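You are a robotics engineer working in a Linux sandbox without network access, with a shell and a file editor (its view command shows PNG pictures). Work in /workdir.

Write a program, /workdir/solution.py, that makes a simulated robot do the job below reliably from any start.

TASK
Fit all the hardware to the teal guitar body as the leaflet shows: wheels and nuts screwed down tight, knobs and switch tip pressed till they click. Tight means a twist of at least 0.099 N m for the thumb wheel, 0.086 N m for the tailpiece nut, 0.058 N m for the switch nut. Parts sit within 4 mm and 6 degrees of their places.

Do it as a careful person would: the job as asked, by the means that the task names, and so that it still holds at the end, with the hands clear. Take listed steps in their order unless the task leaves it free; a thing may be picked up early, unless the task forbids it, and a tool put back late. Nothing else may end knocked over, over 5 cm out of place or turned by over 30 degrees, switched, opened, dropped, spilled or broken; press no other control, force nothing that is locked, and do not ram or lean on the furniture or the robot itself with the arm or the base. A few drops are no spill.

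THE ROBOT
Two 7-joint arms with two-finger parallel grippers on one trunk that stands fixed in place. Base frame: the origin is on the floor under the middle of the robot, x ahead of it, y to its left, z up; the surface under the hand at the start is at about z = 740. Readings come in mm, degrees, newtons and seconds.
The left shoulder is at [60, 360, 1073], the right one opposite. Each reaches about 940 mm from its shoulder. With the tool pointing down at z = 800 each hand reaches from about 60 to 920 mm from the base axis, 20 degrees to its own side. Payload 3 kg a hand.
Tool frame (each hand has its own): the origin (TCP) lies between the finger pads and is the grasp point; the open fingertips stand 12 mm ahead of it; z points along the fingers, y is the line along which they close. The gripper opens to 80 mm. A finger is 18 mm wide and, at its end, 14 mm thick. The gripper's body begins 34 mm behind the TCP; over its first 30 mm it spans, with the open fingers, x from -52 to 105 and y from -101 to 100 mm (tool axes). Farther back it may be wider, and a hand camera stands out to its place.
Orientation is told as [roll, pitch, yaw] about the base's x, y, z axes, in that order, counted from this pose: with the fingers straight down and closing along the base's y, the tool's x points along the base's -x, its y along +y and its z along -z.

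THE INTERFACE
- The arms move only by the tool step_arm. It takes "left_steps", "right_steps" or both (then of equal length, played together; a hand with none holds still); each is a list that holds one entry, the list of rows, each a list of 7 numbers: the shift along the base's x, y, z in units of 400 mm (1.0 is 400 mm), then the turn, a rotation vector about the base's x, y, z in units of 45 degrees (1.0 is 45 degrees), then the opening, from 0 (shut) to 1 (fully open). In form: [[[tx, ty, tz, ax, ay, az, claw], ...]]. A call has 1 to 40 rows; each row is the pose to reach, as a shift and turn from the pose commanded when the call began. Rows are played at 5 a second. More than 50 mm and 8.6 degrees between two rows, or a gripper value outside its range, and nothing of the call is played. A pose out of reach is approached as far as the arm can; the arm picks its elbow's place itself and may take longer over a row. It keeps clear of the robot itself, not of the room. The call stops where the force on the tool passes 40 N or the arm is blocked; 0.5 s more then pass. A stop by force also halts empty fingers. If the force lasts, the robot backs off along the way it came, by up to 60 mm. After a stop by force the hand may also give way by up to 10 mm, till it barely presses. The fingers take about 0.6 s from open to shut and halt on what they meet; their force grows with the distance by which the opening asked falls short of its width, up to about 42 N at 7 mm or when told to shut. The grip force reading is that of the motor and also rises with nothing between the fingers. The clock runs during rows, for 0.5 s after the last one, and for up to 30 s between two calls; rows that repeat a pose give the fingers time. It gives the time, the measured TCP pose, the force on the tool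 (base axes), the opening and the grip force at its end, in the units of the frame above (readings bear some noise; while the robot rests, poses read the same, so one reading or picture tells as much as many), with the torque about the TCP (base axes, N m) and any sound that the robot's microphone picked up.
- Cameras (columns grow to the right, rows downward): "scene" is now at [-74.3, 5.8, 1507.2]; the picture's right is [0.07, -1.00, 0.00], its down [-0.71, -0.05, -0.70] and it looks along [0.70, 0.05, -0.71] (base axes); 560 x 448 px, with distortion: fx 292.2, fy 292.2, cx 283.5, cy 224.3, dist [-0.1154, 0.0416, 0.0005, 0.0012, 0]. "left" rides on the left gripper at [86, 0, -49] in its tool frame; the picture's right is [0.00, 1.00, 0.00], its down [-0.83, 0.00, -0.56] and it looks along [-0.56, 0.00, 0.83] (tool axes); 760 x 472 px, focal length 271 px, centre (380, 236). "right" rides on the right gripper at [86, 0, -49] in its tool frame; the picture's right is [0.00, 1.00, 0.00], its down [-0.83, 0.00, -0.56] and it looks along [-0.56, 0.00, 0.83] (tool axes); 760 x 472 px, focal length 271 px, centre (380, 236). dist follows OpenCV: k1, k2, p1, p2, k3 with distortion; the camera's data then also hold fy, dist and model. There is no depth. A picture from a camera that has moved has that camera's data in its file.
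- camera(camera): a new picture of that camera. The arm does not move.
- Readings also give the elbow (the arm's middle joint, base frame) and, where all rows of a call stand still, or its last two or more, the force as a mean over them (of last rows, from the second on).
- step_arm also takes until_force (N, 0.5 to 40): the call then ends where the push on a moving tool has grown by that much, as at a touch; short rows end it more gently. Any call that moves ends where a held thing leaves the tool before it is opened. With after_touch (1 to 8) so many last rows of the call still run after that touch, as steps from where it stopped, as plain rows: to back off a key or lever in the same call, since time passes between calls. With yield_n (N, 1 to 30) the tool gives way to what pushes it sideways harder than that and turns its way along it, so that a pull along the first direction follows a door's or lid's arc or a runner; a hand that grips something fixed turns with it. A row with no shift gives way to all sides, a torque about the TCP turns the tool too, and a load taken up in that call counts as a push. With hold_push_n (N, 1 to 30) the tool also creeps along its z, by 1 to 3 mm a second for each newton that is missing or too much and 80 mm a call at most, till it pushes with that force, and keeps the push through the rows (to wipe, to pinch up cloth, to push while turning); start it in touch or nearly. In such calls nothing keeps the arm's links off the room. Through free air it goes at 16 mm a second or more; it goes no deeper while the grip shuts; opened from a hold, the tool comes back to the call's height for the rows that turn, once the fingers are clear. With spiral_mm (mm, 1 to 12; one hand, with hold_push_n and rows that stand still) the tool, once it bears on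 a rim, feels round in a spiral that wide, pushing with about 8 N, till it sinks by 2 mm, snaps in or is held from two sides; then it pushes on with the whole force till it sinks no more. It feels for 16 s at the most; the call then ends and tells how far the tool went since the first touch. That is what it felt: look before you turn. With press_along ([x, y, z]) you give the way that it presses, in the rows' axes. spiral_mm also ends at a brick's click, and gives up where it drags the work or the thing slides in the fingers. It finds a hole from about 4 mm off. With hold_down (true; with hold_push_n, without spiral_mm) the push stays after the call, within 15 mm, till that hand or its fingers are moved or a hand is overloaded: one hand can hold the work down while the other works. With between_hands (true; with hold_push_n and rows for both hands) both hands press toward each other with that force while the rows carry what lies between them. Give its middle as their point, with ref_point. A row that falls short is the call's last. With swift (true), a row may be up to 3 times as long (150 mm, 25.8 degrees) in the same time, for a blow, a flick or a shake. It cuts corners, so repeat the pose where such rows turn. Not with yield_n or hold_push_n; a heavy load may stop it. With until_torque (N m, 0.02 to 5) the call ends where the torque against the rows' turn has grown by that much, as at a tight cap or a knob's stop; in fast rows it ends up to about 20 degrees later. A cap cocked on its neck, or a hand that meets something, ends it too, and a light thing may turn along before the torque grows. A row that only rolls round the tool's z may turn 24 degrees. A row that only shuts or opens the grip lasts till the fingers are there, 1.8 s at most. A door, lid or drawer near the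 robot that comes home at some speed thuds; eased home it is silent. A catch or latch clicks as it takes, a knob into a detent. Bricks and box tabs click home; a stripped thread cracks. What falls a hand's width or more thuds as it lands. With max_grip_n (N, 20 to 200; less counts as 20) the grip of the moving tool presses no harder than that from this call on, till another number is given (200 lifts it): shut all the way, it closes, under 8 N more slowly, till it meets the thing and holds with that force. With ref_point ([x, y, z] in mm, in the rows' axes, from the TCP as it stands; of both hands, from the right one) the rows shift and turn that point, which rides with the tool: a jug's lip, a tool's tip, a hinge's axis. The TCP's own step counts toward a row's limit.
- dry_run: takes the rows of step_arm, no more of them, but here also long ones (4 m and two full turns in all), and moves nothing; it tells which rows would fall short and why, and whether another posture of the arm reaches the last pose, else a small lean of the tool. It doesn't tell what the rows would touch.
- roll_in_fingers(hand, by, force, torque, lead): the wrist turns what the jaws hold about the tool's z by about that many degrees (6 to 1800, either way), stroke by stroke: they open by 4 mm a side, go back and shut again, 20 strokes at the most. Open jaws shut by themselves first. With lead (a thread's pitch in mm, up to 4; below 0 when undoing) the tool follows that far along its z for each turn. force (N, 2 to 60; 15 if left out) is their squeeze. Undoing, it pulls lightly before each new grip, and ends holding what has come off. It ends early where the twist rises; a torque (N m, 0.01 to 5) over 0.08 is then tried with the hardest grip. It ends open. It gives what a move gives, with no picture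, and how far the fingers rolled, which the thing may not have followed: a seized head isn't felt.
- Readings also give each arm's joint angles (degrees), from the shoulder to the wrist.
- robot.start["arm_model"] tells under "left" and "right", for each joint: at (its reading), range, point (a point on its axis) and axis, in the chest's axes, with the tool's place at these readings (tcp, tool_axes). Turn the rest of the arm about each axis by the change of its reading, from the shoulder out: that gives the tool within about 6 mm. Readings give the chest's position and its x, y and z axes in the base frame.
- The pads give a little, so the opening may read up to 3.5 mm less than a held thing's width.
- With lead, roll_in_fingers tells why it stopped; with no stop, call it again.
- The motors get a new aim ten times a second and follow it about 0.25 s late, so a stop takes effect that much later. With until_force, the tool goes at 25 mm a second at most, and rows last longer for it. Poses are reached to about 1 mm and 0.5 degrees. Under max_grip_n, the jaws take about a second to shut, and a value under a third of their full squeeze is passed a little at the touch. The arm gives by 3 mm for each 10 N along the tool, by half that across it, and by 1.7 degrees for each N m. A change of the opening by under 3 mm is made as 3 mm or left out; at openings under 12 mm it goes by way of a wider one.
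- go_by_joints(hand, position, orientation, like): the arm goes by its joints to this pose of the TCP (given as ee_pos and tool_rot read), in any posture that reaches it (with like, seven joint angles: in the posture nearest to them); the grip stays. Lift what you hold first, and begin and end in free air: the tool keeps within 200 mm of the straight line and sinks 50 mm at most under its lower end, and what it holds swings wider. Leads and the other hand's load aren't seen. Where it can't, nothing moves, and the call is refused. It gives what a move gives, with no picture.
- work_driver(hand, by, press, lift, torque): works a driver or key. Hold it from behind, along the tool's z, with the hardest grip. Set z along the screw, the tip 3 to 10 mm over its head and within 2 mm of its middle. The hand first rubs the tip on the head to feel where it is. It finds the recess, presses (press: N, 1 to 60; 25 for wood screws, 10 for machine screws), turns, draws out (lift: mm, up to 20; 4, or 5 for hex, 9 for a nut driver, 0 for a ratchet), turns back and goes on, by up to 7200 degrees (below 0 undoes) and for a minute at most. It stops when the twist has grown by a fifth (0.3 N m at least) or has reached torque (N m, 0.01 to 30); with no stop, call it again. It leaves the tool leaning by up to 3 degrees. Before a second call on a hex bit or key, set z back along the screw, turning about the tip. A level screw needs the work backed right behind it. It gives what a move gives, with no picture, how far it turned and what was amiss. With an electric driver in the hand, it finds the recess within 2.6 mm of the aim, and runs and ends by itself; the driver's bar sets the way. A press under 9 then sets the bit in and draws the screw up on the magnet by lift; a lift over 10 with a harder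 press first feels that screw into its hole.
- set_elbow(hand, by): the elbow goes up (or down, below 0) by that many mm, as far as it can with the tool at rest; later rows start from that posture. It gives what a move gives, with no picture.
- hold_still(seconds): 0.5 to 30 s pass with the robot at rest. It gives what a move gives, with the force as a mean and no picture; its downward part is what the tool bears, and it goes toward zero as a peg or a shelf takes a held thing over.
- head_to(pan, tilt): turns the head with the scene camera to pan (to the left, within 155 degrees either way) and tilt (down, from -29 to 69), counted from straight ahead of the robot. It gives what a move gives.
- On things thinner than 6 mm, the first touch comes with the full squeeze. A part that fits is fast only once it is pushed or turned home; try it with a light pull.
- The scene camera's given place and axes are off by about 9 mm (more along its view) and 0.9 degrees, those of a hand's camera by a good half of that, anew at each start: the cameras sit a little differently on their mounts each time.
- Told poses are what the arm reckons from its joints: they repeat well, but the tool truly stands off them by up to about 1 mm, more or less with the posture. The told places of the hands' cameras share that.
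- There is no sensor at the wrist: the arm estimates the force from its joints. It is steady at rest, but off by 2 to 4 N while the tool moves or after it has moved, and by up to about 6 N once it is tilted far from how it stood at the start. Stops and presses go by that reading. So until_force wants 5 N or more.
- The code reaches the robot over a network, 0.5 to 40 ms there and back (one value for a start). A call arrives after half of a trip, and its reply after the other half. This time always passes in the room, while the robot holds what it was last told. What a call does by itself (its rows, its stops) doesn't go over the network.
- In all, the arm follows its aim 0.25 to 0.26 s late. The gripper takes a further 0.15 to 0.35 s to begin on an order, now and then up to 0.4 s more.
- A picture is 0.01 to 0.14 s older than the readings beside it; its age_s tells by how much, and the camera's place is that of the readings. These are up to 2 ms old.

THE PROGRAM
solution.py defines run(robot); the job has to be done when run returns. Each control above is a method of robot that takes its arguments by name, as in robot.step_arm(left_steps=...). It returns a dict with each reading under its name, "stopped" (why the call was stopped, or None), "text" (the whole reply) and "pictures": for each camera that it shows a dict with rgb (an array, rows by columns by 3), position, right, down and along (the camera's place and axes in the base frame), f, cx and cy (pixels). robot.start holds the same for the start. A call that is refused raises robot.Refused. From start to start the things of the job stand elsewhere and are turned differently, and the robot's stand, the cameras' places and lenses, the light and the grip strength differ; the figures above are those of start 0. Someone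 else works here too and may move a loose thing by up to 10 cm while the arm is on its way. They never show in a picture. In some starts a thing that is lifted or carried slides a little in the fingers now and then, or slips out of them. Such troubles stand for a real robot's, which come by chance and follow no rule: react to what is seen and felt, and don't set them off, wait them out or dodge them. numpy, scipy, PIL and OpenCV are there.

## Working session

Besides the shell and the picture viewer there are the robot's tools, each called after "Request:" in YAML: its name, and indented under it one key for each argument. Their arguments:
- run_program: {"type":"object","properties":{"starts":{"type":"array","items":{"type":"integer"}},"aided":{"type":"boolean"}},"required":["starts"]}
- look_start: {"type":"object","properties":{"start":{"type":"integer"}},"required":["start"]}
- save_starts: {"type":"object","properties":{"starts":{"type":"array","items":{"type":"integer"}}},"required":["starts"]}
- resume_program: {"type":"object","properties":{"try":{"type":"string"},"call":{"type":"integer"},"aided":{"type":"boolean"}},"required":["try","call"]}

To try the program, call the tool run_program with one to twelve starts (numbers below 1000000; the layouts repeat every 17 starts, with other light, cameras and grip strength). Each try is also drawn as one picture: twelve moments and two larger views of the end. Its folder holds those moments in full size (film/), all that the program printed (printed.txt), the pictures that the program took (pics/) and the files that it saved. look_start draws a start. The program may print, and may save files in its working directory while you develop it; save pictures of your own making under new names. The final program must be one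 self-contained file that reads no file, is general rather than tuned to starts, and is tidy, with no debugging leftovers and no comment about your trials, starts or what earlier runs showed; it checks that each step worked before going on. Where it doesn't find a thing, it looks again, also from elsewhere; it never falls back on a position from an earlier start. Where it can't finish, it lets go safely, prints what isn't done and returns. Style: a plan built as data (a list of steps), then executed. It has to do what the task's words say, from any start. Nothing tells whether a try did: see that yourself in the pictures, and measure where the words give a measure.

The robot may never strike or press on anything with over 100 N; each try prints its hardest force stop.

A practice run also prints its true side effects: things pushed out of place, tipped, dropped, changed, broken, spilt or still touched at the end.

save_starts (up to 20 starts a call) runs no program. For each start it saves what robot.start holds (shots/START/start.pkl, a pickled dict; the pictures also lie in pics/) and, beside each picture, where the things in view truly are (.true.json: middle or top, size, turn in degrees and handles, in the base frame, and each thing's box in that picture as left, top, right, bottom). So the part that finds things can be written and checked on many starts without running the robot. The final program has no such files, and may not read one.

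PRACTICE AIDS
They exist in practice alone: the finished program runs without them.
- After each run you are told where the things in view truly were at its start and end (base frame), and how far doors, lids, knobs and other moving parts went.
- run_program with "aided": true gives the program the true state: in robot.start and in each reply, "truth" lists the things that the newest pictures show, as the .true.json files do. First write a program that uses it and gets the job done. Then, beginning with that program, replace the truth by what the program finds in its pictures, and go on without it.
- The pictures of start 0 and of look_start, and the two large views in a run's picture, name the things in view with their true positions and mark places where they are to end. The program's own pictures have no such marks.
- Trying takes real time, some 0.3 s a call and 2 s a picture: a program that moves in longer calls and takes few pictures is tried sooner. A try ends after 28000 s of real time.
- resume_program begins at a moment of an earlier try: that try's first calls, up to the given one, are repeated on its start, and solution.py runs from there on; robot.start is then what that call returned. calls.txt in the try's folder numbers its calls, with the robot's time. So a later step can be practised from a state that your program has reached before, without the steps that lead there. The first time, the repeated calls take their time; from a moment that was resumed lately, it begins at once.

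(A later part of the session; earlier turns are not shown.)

```bash
cd /workdir && cat src/50_arm.py src/60_bench.py
```

```text
# ---------------------------------------------------------------------------------------------
# The arms
# ---------------------------------------------------------------------------------------------

FULL_GRIP, LIGHT_GRIP = 200, 20
TOUCH = 7.0


class Trouble(Exception):
    """Something didn't go as it should."""


class Arm:
    """One arm. `held` is the part in its fingers, in the tool's frame."""

    def __init__(self, robot, side):
        self.robot, self.side, self.sign = robot, side, 1 if side == 'left' else -1
        self.shoulder = np.array([60, 360 * self.sign, 1073])
        self.wrist_range = np.array([-164, 164]) - 45 * self.sign
        self.rest = np.array([330.0, 560 * self.sign, 1000, 0, 0])
        self.mount, self.held, self.clicked = np.zeros(6), None, False
        self.read(robot.start)
        self.opening = self.gap

    def read(self, reply):
        at, angles, joints, force, torque, self.gap = (reply[f'{self.side}_{name}'] for name in (
            'ee_pos', 'tool_rot', 'joint angles', 'ft_force', 'ft_torque', 'finger_gap'))
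        self.tool = pose(at)
        self.tool[:3, :3] = Rotation.from_euler('xyz', angles, degrees=True).as_matrix() * (-1, 1, -1)
        wound = self.bearing(at) + self.sign * joints[6]
        self.aim = np.r_[at, wound + wrap(angles[2] - wound), angles[1]]
        self.push, self.twist = force[2], torque[2]
        self.clicked |= any(row.startswith('heard') and ('snap' in row or 'click' in row)
                            for row in reply['text'].splitlines())

    def bearing(self, point):
        return np.degrees(np.arctan2(point[1] - self.shoulder[1], point[0] - self.shoulder[0]))

    def wind(self, aim):
        """The aim, with its yaw counted as the wrist has to wind for it."""
        middle = self.bearing(aim) + self.wrist_range.mean()
        return np.r_[aim[:3], middle + wrap(aim[3] - middle), aim[4]]

    def reaches(self, aim, spare=1.0):
        """Whether the aim lies within the arm's reach and the wrist's range, with something to spare."""
        tool = tool_pose(aim)
        wrist = carry(tool, (0, 0, -210))
        along = (wrist - self.shoulder) @ tool[:3, 2]
        stretch = np.hypot(along, np.linalg.norm(wrist - self.shoulder - along * tool[:3, 2]) - 88)
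        wound = aim[3] - self.bearing(wrist) - self.wrist_range.mean()
        return (214 + 10 * spare < stretch < 718 - 10 * spare and abs(wound) < 158 - 20 * spare
                and self.sign * aim[1] > -320)

    def rows(self, stations):
        return [[*(aim[:3] - self.aim[:3]) / 400,
                 *Rotation.from_matrix(tool_pose(aim)[:3, :3] @ self.tool[:3, :3].T).as_rotvec(degrees=True) / 45]
                for aim in stations]

    def steps(self, rows):
        return {f'{self.side}_steps': [[[*map(float, row), float(np.clip(self.opening / 80, 0, 1))] for row in rows]]}

    def can_follow(self, aims):
        rows = self.rows(between([self.aim, *aims], 150, 45))
        return len(rows) <= 40 and 'fall short' not in self.robot.dry_run(**self.steps(rows))['text']

    def play(self, rows, **options):
        """Plays the rows, and tells whether they ran to their end."""
        try:
            reply = self.robot.step_arm(**self.steps(rows), **options)
        except self.robot.Refused as refusal:
            raise Trouble(f'a move was refused: {refusal}') from refusal
        self.read(reply)
        if self.held and self.gap < 3:
            name, self.held = self.held.kind.name, None
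            raise Trouble(f'the {name} has left the fingers')
        return not reply['stopped']

    def spans(self, width, skewed=False):
        """Whether the shut fingers have a thing of that width between them."""
        return width - 4 < self.gap < width + (40 if skewed else 1.5)

    def go(self, *aims, stride=35.0, swing=8.0, **options):
        """Moves through the aims, and tells whether it did so without a stop."""
        stations = between([self.aim, *aims], stride, swing)
        return all(self.play(self.rows(stations[first:first + 40]), **options) for first in range(0, len(stations), 40))

    def move(self, *aims, **options):
        """Moves through the aims in free air, and makes sure that it has arrived."""
        if not self.go(*aims, **options):
            raise Trouble(f'the {self.side} hand was stopped on its way')
        if np.abs(self.aim - aims[-1]).max() > 8:
            raise Trouble(f'the {self.side} hand fell short of its aim')

    def feel_to(self, *aims, stride=5.0):
        """Moves slowly through the aims till it touches something. Tells whether it met nothing."""
        return self.go(*aims, stride=stride, until_force=TOUCH)

    def stay(self, count=1, **options):
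        return self.play(np.zeros((count, 6)), **options)

    def open(self, gap):
        self.held, self.opening = None, min(gap, 80.0)
        self.stay(2)

    def close(self, force=FULL_GRIP):
        self.opening = 0.0
        self.stay(3, max_grip_n=force)

    def look(self):
        self.stay()
        return View(self.robot.camera(camera=self.side)['pictures'][self.side], self.aim[:3], self.gap, self.mount)


def camera_aim(eye, yaw, pitch):
    """The aim that brings the hand's camera to the given point."""
    return np.r_[np.subtract(eye, carry(tool_pose((0, 0, 0, yaw, pitch)), HAND_CAMERA[:3, 3])), yaw, pitch]


def backed(aim, height):
    """The aim, drawn back along the fingers till the TCP is at least at that height."""
    along = tool_pose(aim)[:3, 2]
    return aim + np.r_[along, 0, 0] * max(0.0, height - aim[2]) / along[2]


def lifted(aim, by):
    return aim + (0, 0, by, 0, 0)


# ---------------------------------------------------------------------------------------------
# What is known of the table, and planning among those things
# ---------------------------------------------------------------------------------------------

CARRY_LEVEL = BODY_TOP + 42
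TIP_PITCH = 50


@dataclass(frozen=True)
class Grip:
    """A way to take a part: the tool's yaw from the part's, a skew on top of that, and its pitch."""
    turn: float
    pitch: float = 0.0
    skew: float = 0.0
    along: float = 0.0
    room: float = 7.0

    def aim(self, part):
        floor = BODY_TOP if part.middle[2] > BODY_TOP else TABLE
        lying = part.frame @ np.linalg.inv(part.kind.rest)
        x, y, base = carry(lying, (self.along, 0, 0))
        lowest = floor + fingers_below(self.pitch) + 0.8
        return np.array([x, y, max(base + part.kind.hold, lowest), heading(lying) + self.turn + self.skew, self.pitch])

    def opening(self, part):
        width, skew = part.solid.size[0 if self.turn % 180 else -2], np.radians(abs(self.skew))
        return min(80, round(width / np.cos(skew) + FINGER_WIDTH * np.tan(skew) + 2 * self.room))

    def held(self, part, aim):
        """The part in the tool's frame, once the fingers have closed at the aim and squared it."""
        kind, lying = part.kind, part.frame @ np.linalg.inv(part.kind.rest)
        frame = np.linalg.inv(tool_pose(aim)) @ pose(lying[:3, 3], aim[3] - (self.turn if kind.turns else 0)) @ kind.rest
        frame[1, 3] = 0
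        return Part(kind, frame)


def grips_for(kind, direct):
    """Groups of grips, the plainest first. With a direct one the part can be set in as it is held."""
    length = kind.solid.size[0]
    turns = range(0, 360, 15 if not kind.turns else 180 if kind.lies or length > 72 else 90)
    if direct and kind.lies:
        return [[Grip(0, TIP_PITCH)]]
    pitches = (0, 10, -10, 20, -20) if direct else (0, 10, -10, 20, -20, 30, -28, 38, 46, 50)
    skews = (0, 20, 35, 50) if kind.turns and not direct else (0,)
    alongs = (0, 15, 30) if length > 72 and not direct else (0,)
    ways = sorted(itertools.product(pitches, skews, alongs), key=lambda way: np.abs(way).sum())
    return [[Grip(turn, pitch, *way, room) for turn in turns for way in set(itertools.product((skew, -skew), (along, -along)))]
            for (pitch, skew, along), room in itertools.product(ways, (7, 4))]


class Bench:
    """The body, the loose parts and the fixed things, and ways for a hand among them."""

    def __init__(self):
        self.body, self.front, self.leaflet = None, None, None
        self.loose, self.fixtures, self.stands = [], [], []

    def furnish(self, front, leaflet, width):
        """Takes note of the wall, the sill and the leaflet with its prop, each with a margin round it."""
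        self.front, self.leaflet = front, span((0, 195), (-width / 2, width / 2), (0, 300)).placed(leaflet)
        self.fixtures = [span((front + 595, 2000), (-2000, 2000), (0, 2000)),
                         span((front + 534, 2000), (leaflet[1, 3], 2000), (847, 888))]
        self.fixtures += [span((-4, depth), (-half, half), (-8, 301)).placed(leaflet @ LEAFLET_FACE)
                          for depth, half in ((12, width / 2 + 3), (180, width / 2 - 80))]

    def note_parts(self, parts):
        """Takes these as the loose parts. A part that lies on its stand tells where that is."""
        self.loose = parts
        for part in parts:
            if part.kind.stand and abs(part.frame[2, 3] - TABLE - part.kind.stand) < 2 and part.score > 0.45:
                self.stands = [Solid(size, pose((*part.middle[:2], TABLE))) for size in ((60, 9), (24, 26))]

    @property
    def screens(self):
        """What may hide a part on the table."""
        return [span((-180, 170), (-120, 115), (TABLE - BODY_TOP, 0)).placed(self.body.frame)]

    def on_table(self, point):
        return (self.front < point[0] < self.front + 590 and abs(point[1] - self.body.frame[1, 3]) < 580
                and self.body.off_outline(point[None])[0] > 4 and self.leaflet.distance(point[None])[0] > 2)

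    def on_body(self, point):
        return (self.body.off_outline(point[None])[0] < 0
                and all(solid.distance(point[None])[0] > 4 for solid in self.body.solids))

    def solids(self, without=None):
        loose = [part.solid for part in self.loose if part.score > 0.45 and part is not without]
        return self.fixtures + self.stands + loose + (self.body.solids if self.body else [])

    def clearance(self, aims, opening, held=None, without=None):
        """The least room round the hand and what it holds, at these aims.

        Room over the table's and the body's top counts tenfold, as their heights are well known.
        """
        points = hand_points(round(opening))
        points = np.vstack([points, held.solid.surface(8)]) if held else points
        points = np.vstack([carry(tool_pose(aim), points) for aim in aims])
        low = points[points[:, 2] < CARRY_LEVEL + 10]
        rooms = [30, 10 * (points[:, 2].min() - TABLE)] + [solid.distance(points).min() for solid in self.fixtures]
        if len(low) and self.body:
            rooms.append(outside_by(np.c_[self.body.off_outline(low), 10 * (low[:, 2] - BODY_TOP)]).min())
            bounds = span(*zip(low.min(0), low.max(0)))
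            rooms += [solid.distance(low).min() for solid in self.solids(without)[len(self.fixtures):]
                      if bounds.distance(solid.frame[None, :3, 3])[0] < 30 + max(solid.size)]
        return min(rooms)

    def above(self, aim, held=None):
        """The aim, drawn back till the hand and what it holds pass over everything."""
        points = hand_points(40) if held is None else np.vstack([hand_points(40), held.solid.surface(30)])
        return backed(aim, aim[2] + CARRY_LEVEL - carry(tool_pose(aim), points)[:, 2].min())

    def approach_room(self, arm, aim, opening, without=None):
        """The room that the open hand has on its way down to the aim; -1 where it doesn't reach."""
        top = self.above(aim)
        if not (arm.reaches(aim) and arm.reaches(top)):
            return -1
        room = self.clearance([aim], opening, without=without)
        if room < 0:
            return room
        return min(room, self.clearance(between([aim, top], 20, 1), opening, without=without))

    def route(self, arm, goal, opening):
        """Aims that lead the hand from where it is to the goal, clear of everything."""
        start, level = arm.aim, max(arm.aim[2], goal[2])
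        need = min(10, *(self.clearance([aim], opening, arm.held) - 1 for aim in (start, goal)))
        depths = (420, 520) if self.front is None else self.front + np.array([300, 220, 140, 60])
        detours = [[np.r_[x, start[1], level, a[3:]], np.r_[x, goal[1], level, b[3:]]]
                   for a, b in ((start, goal), (start, start), (goal, goal)) for x in depths]
        for spare in (0.0, None):
            for detour in [[]] + detours:
                stations = between([start, *detour, goal], 20, 10)
                if ((spare is None or all(arm.reaches(aim, spare) for aim in stations))
                        and all(self.clearance([aim], opening, arm.held) >= need for aim in stations)
                        and arm.can_follow([*detour, goal])):
                    return [*detour, goal]
        raise Trouble(f'no way is clear for the {arm.side} hand')

    def best_grip(self, arm, part, grips):
        """Of these grips the one with most room that winds the wrist least, or None."""
        def merit(grip):
            aim = arm.wind(grip.aim(part))
            room = self.approach_room(arm, aim, grip.opening(part))
            return -np.inf if room < 2.5 else min(room, grip.room - 0.7) - abs(aim[3] - arm.bearing(aim)) / 150
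        merits = [merit(grip) for grip in grips]
        return grips[int(np.argmax(merits))] if np.isfinite(max(merits)) else None

    def seat_aim(self, arm, step, held, yaw, height):
        """The aim that brings the held part to a height over its place, as far as the fingers allow."""
        aim = arm.wind(aim_of(self.body.frame @ step.frame(height, yaw) @ np.linalg.inv(held.frame)))
        return lifted(aim, max(0, self.body.frame[2, 3] + fingers_below(aim[4]) + 0.9 - aim[2]))

    def seat_yaw(self, arm, step, held):
        """The yaw on the body at which that hand sets the held part in best, or None."""
        def merit(yaw):
            aim = self.seat_aim(arm, step, held, yaw, step.start)
            over = self.seat_aim(arm, step, held, yaw, CARRY_LEVEL - BODY_TOP)
            if not arm.reaches(over):
                return -np.inf
            room = self.approach_room(arm, aim, held.width + 5)
            view_off = apart(carry(pose(aim[:3], aim[3]), (60, 0, 0)), self.body.frame[:3, 3])
            return -np.inf if room < -0.9 else min(room, 7) - view_off / 60 - abs(aim[3] - arm.bearing(aim)) / 150
        yaws = range(0, 360, 15) if step.kind.solid.round else (90, 270)
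        merits = [merit(yaw) for yaw in yaws]
        return yaws[int(np.argmax(merits))] if np.isfinite(max(merits)) else None

    def direct_grip(self, arms, part, step):
        """An arm and a grip that take the part and set it in, or None."""
        for arm, grips in itertools.product(arms, grips_for(part.kind, True)):
            grip = self.best_grip(arm, part, grips)
            if grip and self.seat_yaw(arm, step, grip.held(part, grip.aim(part))) is not None:
                return arm, grip
        return None

    def put_downs(self, arm, held, near, without=None):
        """Aims at which the hand can put the held part on bare table, nearest first, and the part as it would lie."""
        kind = held.kind
        spots = level_grid((self.front + 200, self.body.frame[1, 3]), (140, 480), 28, TABLE + 4).reshape(-1, 3)
        room = np.min([self.body.off_outline(spots)] + [solid.distance(spots) for solid in (self.leaflet, *self.solids(without))], axis=0)
        room -= max(kind.solid.size) / 2
        costs = np.linalg.norm(spots[:, :2] - near[:2], axis=1) - 6 * np.minimum(room, 45)
        for spot in spots[[i for i in np.argsort(costs) if room[i] > 12]]:
            for yaw in sorted(range(-180, 180, 30), key=abs):
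                part = Part(kind, pose((*spot[:2], TABLE), yaw) @ kind.rest)
                aim = arm.wind(aim_of(part.frame @ np.linalg.inv(held.frame)))
                aim[2] = max(aim[2] + 0.3, TABLE + fingers_below(aim[4]) + 0.8)
                if arm.reaches(aim, 2) and self.approach_room(arm, aim, min(80, held.width + 20), without) > 5:
                    yield aim, part

    def fetch(self, arms, part, step):
        """An arm, a grip and an aim to put the part down at, so that it can then be set in; or None."""
        for arm, grips in itertools.product(arms, grips_for(part.kind, False)):
            grip = self.best_grip(arm, part, grips)
            if grip is None:
                continue
            others = copy.copy(self)
            others.loose = [other for other in self.loose if other is not part]
            near = (part.middle + 2 * carry(self.body.frame, (*step.place, 0))) / 3
            put_downs = others.put_downs(arm, grip.held(part, grip.aim(part)), near)
            for aim, staged in itertools.islice(put_downs, 0, 600, 1 if part.kind.turns else 5):
                if others.direct_grip(arms, staged, step):
                    return arm, grip, aim
        return None

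    def upright_aims(self, arm, step, height, opening):
        """The longest run of yaws at which the upright hand has room over the step's place, as aims."""
        at = carry(self.body.frame, (*step.place, height))
        aims = [np.r_[at, arm.bearing(at) + wound, 0] for wound in arm.wrist_range.mean() + np.arange(-144, 145, 12)]
        free = [arm.reaches(aim, 0.5) and arm.reaches(self.above(aim), 0.5)
                and self.clearance([aim, lifted(aim, 15)], opening) > 1 for aim in aims]
        runs = [[aim for aim, _ in run] for fits, run in itertools.groupby(zip(aims, free), lambda pair: pair[1]) if fits]
        return max(runs, key=len, default=[])
```

```bash
cd /workdir && cat src/70_job.py debug.py build.sh
```

```text
# ---------------------------------------------------------------------------------------------
# The job
# ---------------------------------------------------------------------------------------------

TRIES = 6


class Job:
    def __init__(self, robot):
        self.robot, self.bench = robot, Bench()
        self.arms = [Arm(robot, 'left'), Arm(robot, 'right')]
        self.to_do = list(PLAN)

    # Getting about

    def arms_near(self, point):
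        return sorted(self.arms, key=lambda arm: apart(arm.shoulder, point))

    def withdraw(self, arm):
        """Draws the hand up from among the things."""
        top = self.bench.above(arm.aim, arm.held)
        if top[2] > arm.aim[2] + 2:
            arm.go(top, stride=20)

    def park(self, arm):
        if np.abs(arm.aim - arm.rest).max() > 10:
            self.withdraw(arm)
            arm.move(*self.bench.route(arm, arm.rest, arm.gap))

    def travel(self, arm, goal, opening=None):
        """Parks the other arm and takes this hand to the goal."""
        self.park(self.arms[arm is self.arms[0]])
        self.arm = arm
        self.withdraw(arm)
        arm.opening = arm.opening if opening is None else opening
        arm.move(*self.bench.route(arm, goal, arm.gap if opening is None else opening))

    def look_from(self, eye, pitch, yaw=0.0, opening=80, arm=None):
        """A view from that point, or from as near to it as the hand has room and reach."""
        arm = arm or self.arms_near(eye)[0]
        wanted = camera_aim(eye, yaw, pitch)
        for aim in np.linspace(wanted, (450, 300 * arm.sign, *wanted[2:]), 15):
            if arm.reaches(aim, 0.5) and self.bench.clearance([aim], opening) > 15:
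                break
        self.travel(arm, aim, opening)
        return arm.look()

    # Looking

    def spot_body(self):
        """Roughly where the body lies, as the scene camera sees it with the arms out of the way."""
        for arm in self.arms:
            self.park(arm)
        for pan, tilt in ((0, 50), (30, 45), (-30, 45), (0, 65)):
            self.robot.head_to(pan=pan, tilt=tilt)
            centre = spot_teal(View(self.robot.camera(camera='scene')['pictures']['scene']))
            if centre is not None:
                return centre
        raise Trouble('the guitar body is not in sight')

    def calibrate_camera(self, arm):
        """Finds the body, and how this hand's camera sits on its mount. Gives a view of the body."""
        for height in (190, 170, 210):
            centre = self.spot_body() if self.bench.body is None or height != 190 else self.bench.body.frame[:3, 3]
            views = [self.look_from(carry(pose(centre, yaw), (-85, 0, height)), 0, yaw, opening, arm)
                     for yaw, opening in ((0, 80), (-90 * arm.sign, 24))]
            mount, body = mount_from_pads(views), Body(None)
            views[0].remount(mount)
            body.frame, _ = body.search(views[0], centre[:2], 90, range(0, 360, 3))
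            mount, share = calibrate(views, body, mount)
            note('calibrated', arm.side, mount, share, body.frame[:3, 3], heading(body.frame))
            if share > 0.68:
                arm.mount, self.bench.body = mount, body
                return views[0]
        raise Trouble(f"the {arm.side} camera doesn't show the guitar body clearly")

    def survey(self):
        """Finds the body, the table, the leaflet and the loose parts."""
        bench = self.bench
        middle = [self.calibrate_camera(arm) for arm in self.arms]
        x, y = bench.body.frame[:2, 3]
        sides = {sign: [self.look_from((x + dx, y + sign * dy, z), pitch) for dx, dy, z, pitch in
                        ((-140, 140, 1010, 25), (-75, 350, 1070, 20))] for sign in (-1, 1)}
        front = find_table_front([views[1] for views in sides.values()], bench.body)
        front = front or find_table_front([self.look_from((x - 170, y + dy, 1030), 20) for dy in (300, -300)], bench.body)
        if front is None:
            raise Trouble("the table's edge is not in sight")
        leaflet, share = find_leaflet(middle + [views[1] for views in sides.values()], front + 600, bench.body)
        note('room', front, leaflet[:2, 3], heading(leaflet), share)
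        if share > 0.5:
            bench.furnish(front, leaflet, 420)
        else:
            bench.furnish(front, pose((front + 365, y, TABLE)), 700)
        for sign in (1, -1):
            sides[sign].append(self.look_from((x + 75, y + sign * 350, 1020), 0))
            self.take_stock(sides[sign], (front + 295, y + sign * 290), (295, 290))

    def take_stock(self, views, centre, half, base=TABLE):
        """Brings the list of loose parts up to date within a patch of the table or of the body's top."""
        bench = self.bench
        allowed, screens = (bench.on_table, bench.screens) if base == TABLE else (bench.on_body, bench.body.solids)
        kinds = [kind for kind in KINDS if any(step.kind is kind for step in self.to_do)]
        known = [appraise(part, views, screens) if (np.abs(part.middle[:2] - centre) < half).all()
                 and allowed(part.middle) else part for part in bench.loose]
        bench.note_parts(likeliest(known + list(find_parts(views, kinds, centre, half, base, allowed, screens))))
        note('stock', [(part.kind.name, *part.middle.round().tolist(), round(part.score, 2)) for part in bench.loose])

    def look_round(self, point):
        """Takes stock of the table round a point, from two sides."""
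        views = [self.look_from((point[0] + dx, point[1] + dy, z), pitch)
                 for dx, dy, z, pitch in ((-110, 50, 980, 10), (-20, -50, 970, 25))]
        self.take_stock(views, point[:2], (150, 170))

    def find(self, kind):
        """The likeliest loose part of a kind. Where none is known, the table and the body are searched."""
        def candidates(least):
            return [part for part in self.bench.loose if part.kind is kind and part.score > least]
        centre = self.bench.body.frame[:3, 3]
        patches = [np.array([self.bench.front + dx, centre[1] + side * dy]) for side in (1, -1)
                   for dx, dy in ((130, 400), (400, 400), (400, 140), (130, 140))]
        for patch in patches[::-1] if kind.solid.round else patches:
            if not candidates(0.45):
                self.look_round(patch)
        if not candidates(0.45):
            self.look_over_body()
        if not candidates(0):
            raise Trouble(f'no {kind.name} is in sight')
        return max(candidates(0), key=lambda part: part.score)

    def look_over_body(self):
        """Finds the body anew, wherever it has gone, and any loose part that lies on it."""
        body = self.bench.body
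        for yaw, height in ((0, 190), (45, 220), (-45, 220)):
            view = self.look_from(carry(pose(body.frame[:3, 3], yaw), (-70, 0, height)), 10, yaw)
            frame, share = body.track(view, body.frame)
            if share < 0.6:
                frame, share = body.search(view, body.frame[:2, 3], 130, heading(body.frame) + np.arange(-60, 61, 3))
            note('body anew', frame[:3, 3], heading(frame), share)
            if share > 0.55:
                body.frame = frame
                self.take_stock([view], frame[:2, 3], (200, 200), BODY_TOP)
                return
        raise Trouble('the guitar body is not where it was')

    def track_body(self, view):
        """Follows the body's small shifts in a close view."""
        body = self.bench.body
        frame, share = body.track(view, pose((*body.frame[:2, 3], BODY_TOP), heading(body.frame)))
        note('track', frame[:3, 3], heading(frame), share)
        if share < 0.5:
            raise Trouble('the guitar body is not where it was')
        body.frame = frame

    def inspect(self, arm, part):
        """Looks closely at a loose part. Gives it as it really is and lies, or None if it is gone."""
        view, kind = arm.look(), part.kind
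        guesses = [Part(other, part.frame) for other in KINDS if other.turns == kind.turns
                   and np.allclose(other.solid.half[:2], kind.solid.half[:2], rtol=0.3)]
        if kind.lies:
            guesses.append(Part(kind, pose(part.middle, 180) @ pose(-part.middle) @ part.frame))
        guesses = [appraise(refine(guess, [view], reaches=(7, 5, 3, 2, 1.5)), [view]) for guess in guesses]
        best = max(guesses, key=lambda guess: guess.score)
        note('inspect', kind.name, best.middle, best.middle - part.middle, [(g.kind.name, round(g.score, 2)) for g in guesses])
        seen = [best] if best.score > 0.4 else []
        self.bench.note_parts([other for other in self.bench.loose if other is not part] + seen)
        return best if seen else None

    def height_in_place(self, arm, step, heights):
        """The height at which the view shows the step's part at its place, near one of these; or None."""
        view, body = arm.look(), self.bench.body
        screens = [solid.placed(body.frame) for other, solid in body.parts.items() if other is not step]
        screens.append(span((-200, 200), (-150, 150), (-40, -1.5)).placed(body.frame))
        body.parts[step] = step.kind.solid.placed(step.frame(heights[0]))
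        try:
            self.track_body(view)
        finally:
            del body.parts[step]
        fits = [refine(Part(step.kind, body.frame @ step.frame(height)), [view], screens, (4, 3, 2, 1.5),
                       (0.7, 0.7, 1.5, 0.7, 0.7)) for height in heights]
        match, fit = max(((shape_match(fit, view, screens)[0], fit) for fit in fits), key=lambda pair: pair[0])
        x, y, height = within(body.frame, fit.frame[:3, 3])
        note('in place', step.kind.name, round(match, 2), np.array([x - step.place[0], y - step.place[1], height]))
        return height if match > 0.4 and apart((x, y), step.place) < 2.5 else None

    # Handling

    def pick_up(self, step):
        """Gets a part for the step into a hand that can set it in, moving it to a better spot if need be."""
        bench = self.bench
        for _ in range(TRIES):
            part = self.find(step.kind)
            arms = self.arms_near(part.middle)
            direct = bench.direct_grip(arms, part, step)
            way = (*direct, None) if direct else bench.fetch(arms, part, step)
            if way is None:
                part.score = min(part.score, 0.4)
                self.look_round(part.middle)
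                continue
            arm, grip, put_down = way
            note('way', step.kind.name, part.middle, arm.side, grip, put_down)
            aim = arm.wind(grip.aim(part))
            self.travel(arm, bench.above(aim), grip.opening(part))
            if not arm.feel_to(backed(aim, aim[2] + 42)):
                raise Trouble(f'something stands in the way to the {step.kind.name}')
            seen = self.inspect(arm, part)
            if seen is None:
                self.look_round(part.middle)
            elif (seen.kind is part.kind and apart(seen.middle, part.middle) < 6
                  and abs(wrap(heading(seen.frame) - heading(part.frame))) < 15):
                self.take(arm, seen, grip)
                if put_down is None:
                    return arm
                self.put_down(arm, put_down)
        raise Trouble(f'the {step.kind.name} could not be picked up')

    def take(self, arm, part, grip):
        """Lowers the open hand round the part, shuts it and lifts."""
        aim = arm.wind(grip.aim(part))
        if not arm.feel_to(backed(aim, aim[2] + 35), aim) and arm.aim[2] > aim[2] + 1.5:
            raise Trouble(f'the fingers met something beside the {part.kind.name}')
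        held = grip.held(part, arm.aim)
        arm.close()
        note('took', part.kind.name, arm.aim - aim, arm.gap)
        self.bench.loose.remove(part)
        if not arm.spans(held.width, skewed=bool(grip.skew)):
            arm.open(grip.opening(part))
            raise Trouble(f'the fingers did not get hold of the {part.kind.name}')
        arm.held = held
        arm.move(lifted(aim, 12), self.bench.above(lifted(aim, 12), held), stride=15)

    def put_down(self, arm, aim):
        """Puts the held part down at the aim, and notes where it lies."""
        held = arm.held
        self.travel(arm, self.bench.above(lifted(aim, 12), held))
        arm.feel_to(lifted(aim, 12), aim)
        if arm.aim[2] > aim[2] + 12:
            self.bench.stands = self.bench.stands + [Solid((30, 20), pose((*aim[:2], TABLE)))]
            raise Trouble('something lies where a part was to be put down')
        frame = arm.tool @ held.frame @ np.linalg.inv(held.kind.rest)
        arm.open(arm.gap + 14)
        self.withdraw(arm)
        self.bench.loose.append(Part(held.kind, pose((*frame[:2, 3], TABLE), heading(frame)) @ held.kind.rest))
        self.look_round(frame[:3, 3])

    def check_hold(self, arm, view):
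        """Corrects how the part sits in the fingers. Tells whether it sits well enough to be set in."""
        fit = refine(Part(arm.held.kind, view.tool @ arm.held.frame), [view], (), (8, 6, 4, 3, 2, 1.5),
                     (1.5, 1.5, 1.0, 0.5, 2))
        match, _ = shape_match(fit, view)
        seen = Part(fit.kind, np.linalg.inv(view.tool) @ fit.frame)
        note('hold', round(match, 2), seen.middle - arm.held.middle,
             Rotation.from_matrix(seen.frame[:3, :3] @ arm.held.frame[:3, :3].T).as_rotvec(degrees=True), arm.gap)
        if match > 0.4:
            arm.held = Part(fit.kind, pose((seen.middle - arm.held.middle) * (1, 0, 1)) @ arm.held.frame)
        view.blinds += [fit.solid]
        return match > 0.4

    def set_in(self, arm, step):
        """Sets the held part in at its place and lets go of it."""
        bench = self.bench
        yaw = bench.seat_yaw(arm, step, arm.held)
        if yaw is None:
            raise Trouble(f'there is no room to set the {step.kind.name} in')

        def aim(height):
            return bench.seat_aim(arm, step, arm.held, yaw, height)

        def depth():
            return within(bench.body.frame, carry(arm.tool, arm.held.frame[:3, 3]))[2]
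        for _ in range(3):
            over = aim(CARRY_LEVEL - BODY_TOP)
            self.travel(arm, np.r_[over[:4], max(over[4], 0)])
            view = arm.look()
            self.check_hold(arm, view)
            self.track_body(view)
            over = aim(CARRY_LEVEL - BODY_TOP)
            arm.move(over)
            sank = arm.feel_to(aim(step.entry + 3)) and arm.feel_to(aim(step.start), stride=2)
            note('lowered', sank, depth(), arm.aim - aim(step.start), arm.push)
            if depth() > step.entry - 3:
                arm.stay(10, hold_push_n=8, spiral_mm=3, press_along=[0, 0, -1])
                note('spiral', depth(), arm.aim - aim(step.start), arm.push)
            if arm.aim[2] - aim(step.start)[2] < max(2.5, 0.4 * (step.entry - step.start)):
                arm.open(arm.gap + 6)
                arm.go(lifted(arm.aim, 12), bench.above(lifted(arm.aim, 12)), stride=15)
                return
            arm.go(over, stride=15)
        raise Trouble(f'the {step.kind.name} does not go in')

    def hand_over_place(self, step, height, opening):
        """Brings an upright hand over the step's place. Gives the arm and the aims that it has room for."""
        choices = [(arm, self.bench.upright_aims(arm, step, height, opening)) for arm in self.arms]
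        arm, aims = max(choices, key=lambda choice: min(len(choice[1]), 15) + 0.5 * (choice[0] is self.arm))
        if not aims:
            raise Trouble(f'no hand has room over the {step.kind.name}')
        centre = self.bench.body.frame[:3, 3]
        facing = min(aims, key=lambda aim: apart(carry(pose(aim[:3], aim[3]), (60, 0, 0)), centre)
                     + (0.3 * abs(aim[3] - arm.aim[3]) if arm is self.arm else 0))
        self.travel(arm, self.bench.above(facing), opening)
        return arm, aims

    def screw(self, step):
        """Turns the part down, stroke by stroke, till the twist is well over what counts as tight."""
        width, height = step.kind.solid.size[0], step.seat + FINGERTIP + 1.5
        arm, aims = self.hand_over_place(step, height, width + 8)
        if self.height_in_place(arm, step, (step.start, step.seat)) is None:
            raise Trouble(f'the {step.kind.name} is not on its thread')
        at = carry(self.bench.body.frame, (*step.place, height))
        first, last = aims[-1][3], aims[0][3]
        arm.move(np.r_[at[:2], arm.aim[2], first, 0], swing=8)
        if not arm.feel_to(np.r_[at, first, 0]):
            raise Trouble(f'the fingers met something beside the {step.kind.name}')
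        turned, force = 0.0, LIGHT_GRIP
        while turned < 2 * 360 * (step.start - step.seat) / step.lead:
            arm.move(np.r_[at, arm.aim[3], 0], np.r_[at, first, 0], swing=23)
            arm.close(force)
            if not arm.spans(width):
                raise Trouble(f'the fingers did not get hold of the {step.kind.name}')
            start = arm.aim
            arm.go(start - (0, 0, step.lead * (first - last) / 360, start[3] - last, 0), swing=23, until_torque=0.2)
            arm.stay(2)
            twist, turned = arm.twist, turned + max(30, start[3] - arm.aim[3])
            gap, push = arm.gap, arm.push
            arm.open(width + 8)
            note('stroke', round(turned), round(twist - arm.twist, 3), twist, gap, push, arm.aim[:3] - at)
            if twist - arm.twist > 1.4 * step.tight:
                self.withdraw(arm)
                return
        raise Trouble(f'the {step.kind.name} does not come tight')

    def press(self, step):
        """Presses on the part with the shut fingers, harder and harder, till it clicks."""
        top = step.start + step.kind.solid.height + FINGERTIP
        arm, _ = self.hand_over_place(step, top, 50)
        height = self.height_in_place(arm, step, (step.start, step.start + 4))
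        if height is None:
            raise Trouble(f'the {step.kind.name} is not on its shaft')
        at = carry(self.bench.body.frame, (*step.place, top))
        arm.move(np.r_[at[:2], max(arm.aim[2], at[2] + 14), arm.aim[3:]])
        arm.close(LIGHT_GRIP)
        arm.feel_to(np.r_[at[:2], at[2] - 6, arm.aim[3:]], stride=2)
        for _ in range(25):
            note('press', arm.aim[2] - at[2], arm.push, arm.clicked)
            if arm.clicked or arm.push > 37 or not arm.go(lifted(arm.aim, -1.5)):
                break
        arm.go(np.r_[at[:2], at[2] + 20, arm.aim[3:]], stride=15)
        if not arm.clicked:
            raise Trouble(f'the {step.kind.name} did not click')

    def is_in(self, step, heights):
        """Looks whether the step's part is at its place, at about one of these heights."""
        arm, aims = self.hand_over_place(step, 35, 80)
        for aim in (None, aims[len(aims) // 4], aims[3 * len(aims) // 4]):
            if aim is not None:
                self.travel(arm, self.bench.above(aim))
            height = self.height_in_place(arm, step, heights)
            if height is not None and min(heights) - 2.5 < height < max(heights) + 2.5:
                return True
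        return False

    def carry_out(self, step):
        """Does one step of the plan, and tries again after a trouble."""
        is_on = False
        for _ in range(TRIES):
            try:
                if not is_on:
                    for arm in self.arms:
                        arm.clicked = False
                    self.set_in(self.pick_up(step), step)
                if step.finish != 'rest':
                    getattr(self, step.finish)(step)
                if not self.is_in(step, (step.seat,)):
                    raise Trouble(f'the {step.kind.name} is not seated')
                self.bench.body.parts[step] = step.kind.solid.placed(step.frame(step.seat))
                self.to_do.remove(step)
                return
            except Trouble as trouble:
                print(f'{step.kind.name}: {trouble}; looking again')
                where = self.arm.aim[:3]
                self.let_go()
                self.look_over_body()
                is_on = self.is_in(step, (step.start, step.seat))
                if not is_on:
                    self.look_round(where)
        raise Trouble(f'the {step.kind.name} could not be fitted')

    def let_go(self):
        """Frees the working hand: a held part goes on the table, anything else stays where it is."""
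        arm = self.arm
        if arm.held is None and arm.opening == 0 and arm.gap > 3:
            arm.open(arm.gap + 8)
        self.withdraw(arm)
        for _ in range(3):
            if arm.held:
                with contextlib.suppress(Trouble, StopIteration):
                    self.put_down(arm, next(self.bench.put_downs(arm, arm.held, arm.aim))[0])


def run(robot):
    job = Job(robot)
    try:
        job.survey()
        for step in PLAN:
            job.carry_out(step)
            note('DONE', step.kind.name)
    except Trouble as trouble:
        print(f'Stopping: {trouble}.')
    with contextlib.suppress(Trouble):
        job.let_go()
    for arm in job.arms:
        with contextlib.suppress(Trouble):
            job.park(arm)
    print('Not done: ' + ', '.join(step.kind.name for step in job.to_do) if job.to_do else 'All the hardware is fitted.')


# ---- development only ----
import json as _json, time as _time
np.set_printoptions(precision=1, suppress=True, linewidth=250)
_S = {'t': 0.0, 'n': 0, 'log': None}
def note(*a):
    if _S['log'] is None: _S['log'] = open('log.txt', 'w')
    _S['log'].write(f"[{_S['t']:.0f} #{_S['n']}] " + ' '.join(f'{x:.2f}' if isinstance(x, float) else str(x) for x in a) + '\n'); _S['log'].flush()
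class _Robot:
    def __init__(s, r): s.r = r; s.start = r.start; s.Refused = r.Refused
    def __getattr__(s, name):
        def call(**kw):
            out = getattr(s.r, name)(**kw); _S['n'] += 1; _S['t'] = out.get('t', _S['t'])
            extra = [l for l in out['text'].split('\n') if l.startswith(('heard', 'stopped')) or 'short' in l or 'first touch' in l]
            if extra: note('   >', name, ' / '.join(extra)[:170])
            if out.get('truth'): _S['truth'] = out['truth']
            return out
        return call
_look = Arm.look
def _look2(self):
    import pickle
    v = _look(self); k = _S['k'] = _S.get('k', 0) + 1; job = _S['job']; b = job.bench.body
    cv2.imwrite(f'v{k:03d}.png', np.asarray(v.picture['rgb'])[..., ::-1])
    pickle.dump(dict(pic={a: x for a, x in v.picture.items() if a != 'rgb'}, aim=self.aim, gap=self.gap, mount=self.mount, side=self.side, truth=_S.get('truth'),
                     held=self.held and (self.held.kind.name, self.held.frame), body=b and b.frame, done=len(PLAN) - len(job.to_do)), open(f'v{k:03d}.pkl', 'wb'))
    note('look', k, self.side, self.aim)
    return v
Arm.look = _look2
_init = Job.__init__
def _init2(self, robot): _init(self, robot); _S['job'] = self
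Job.__init__ = _init2
_print = print
def print(*a): _print(f"[{_S['t']:.0f}]", *a); note('PRINT', *a)
_run = run
def run(robot):
    t0 = _time.time()
    try: _run(_Robot(robot))
    except Exception:
        import traceback; print(traceback.format_exc()[-900:])
    note('real', _time.time() - t0)
#!/bin/bash
cd /workdir; cat src/*.py > main.py; cat main.py debug.py > solution.py
```

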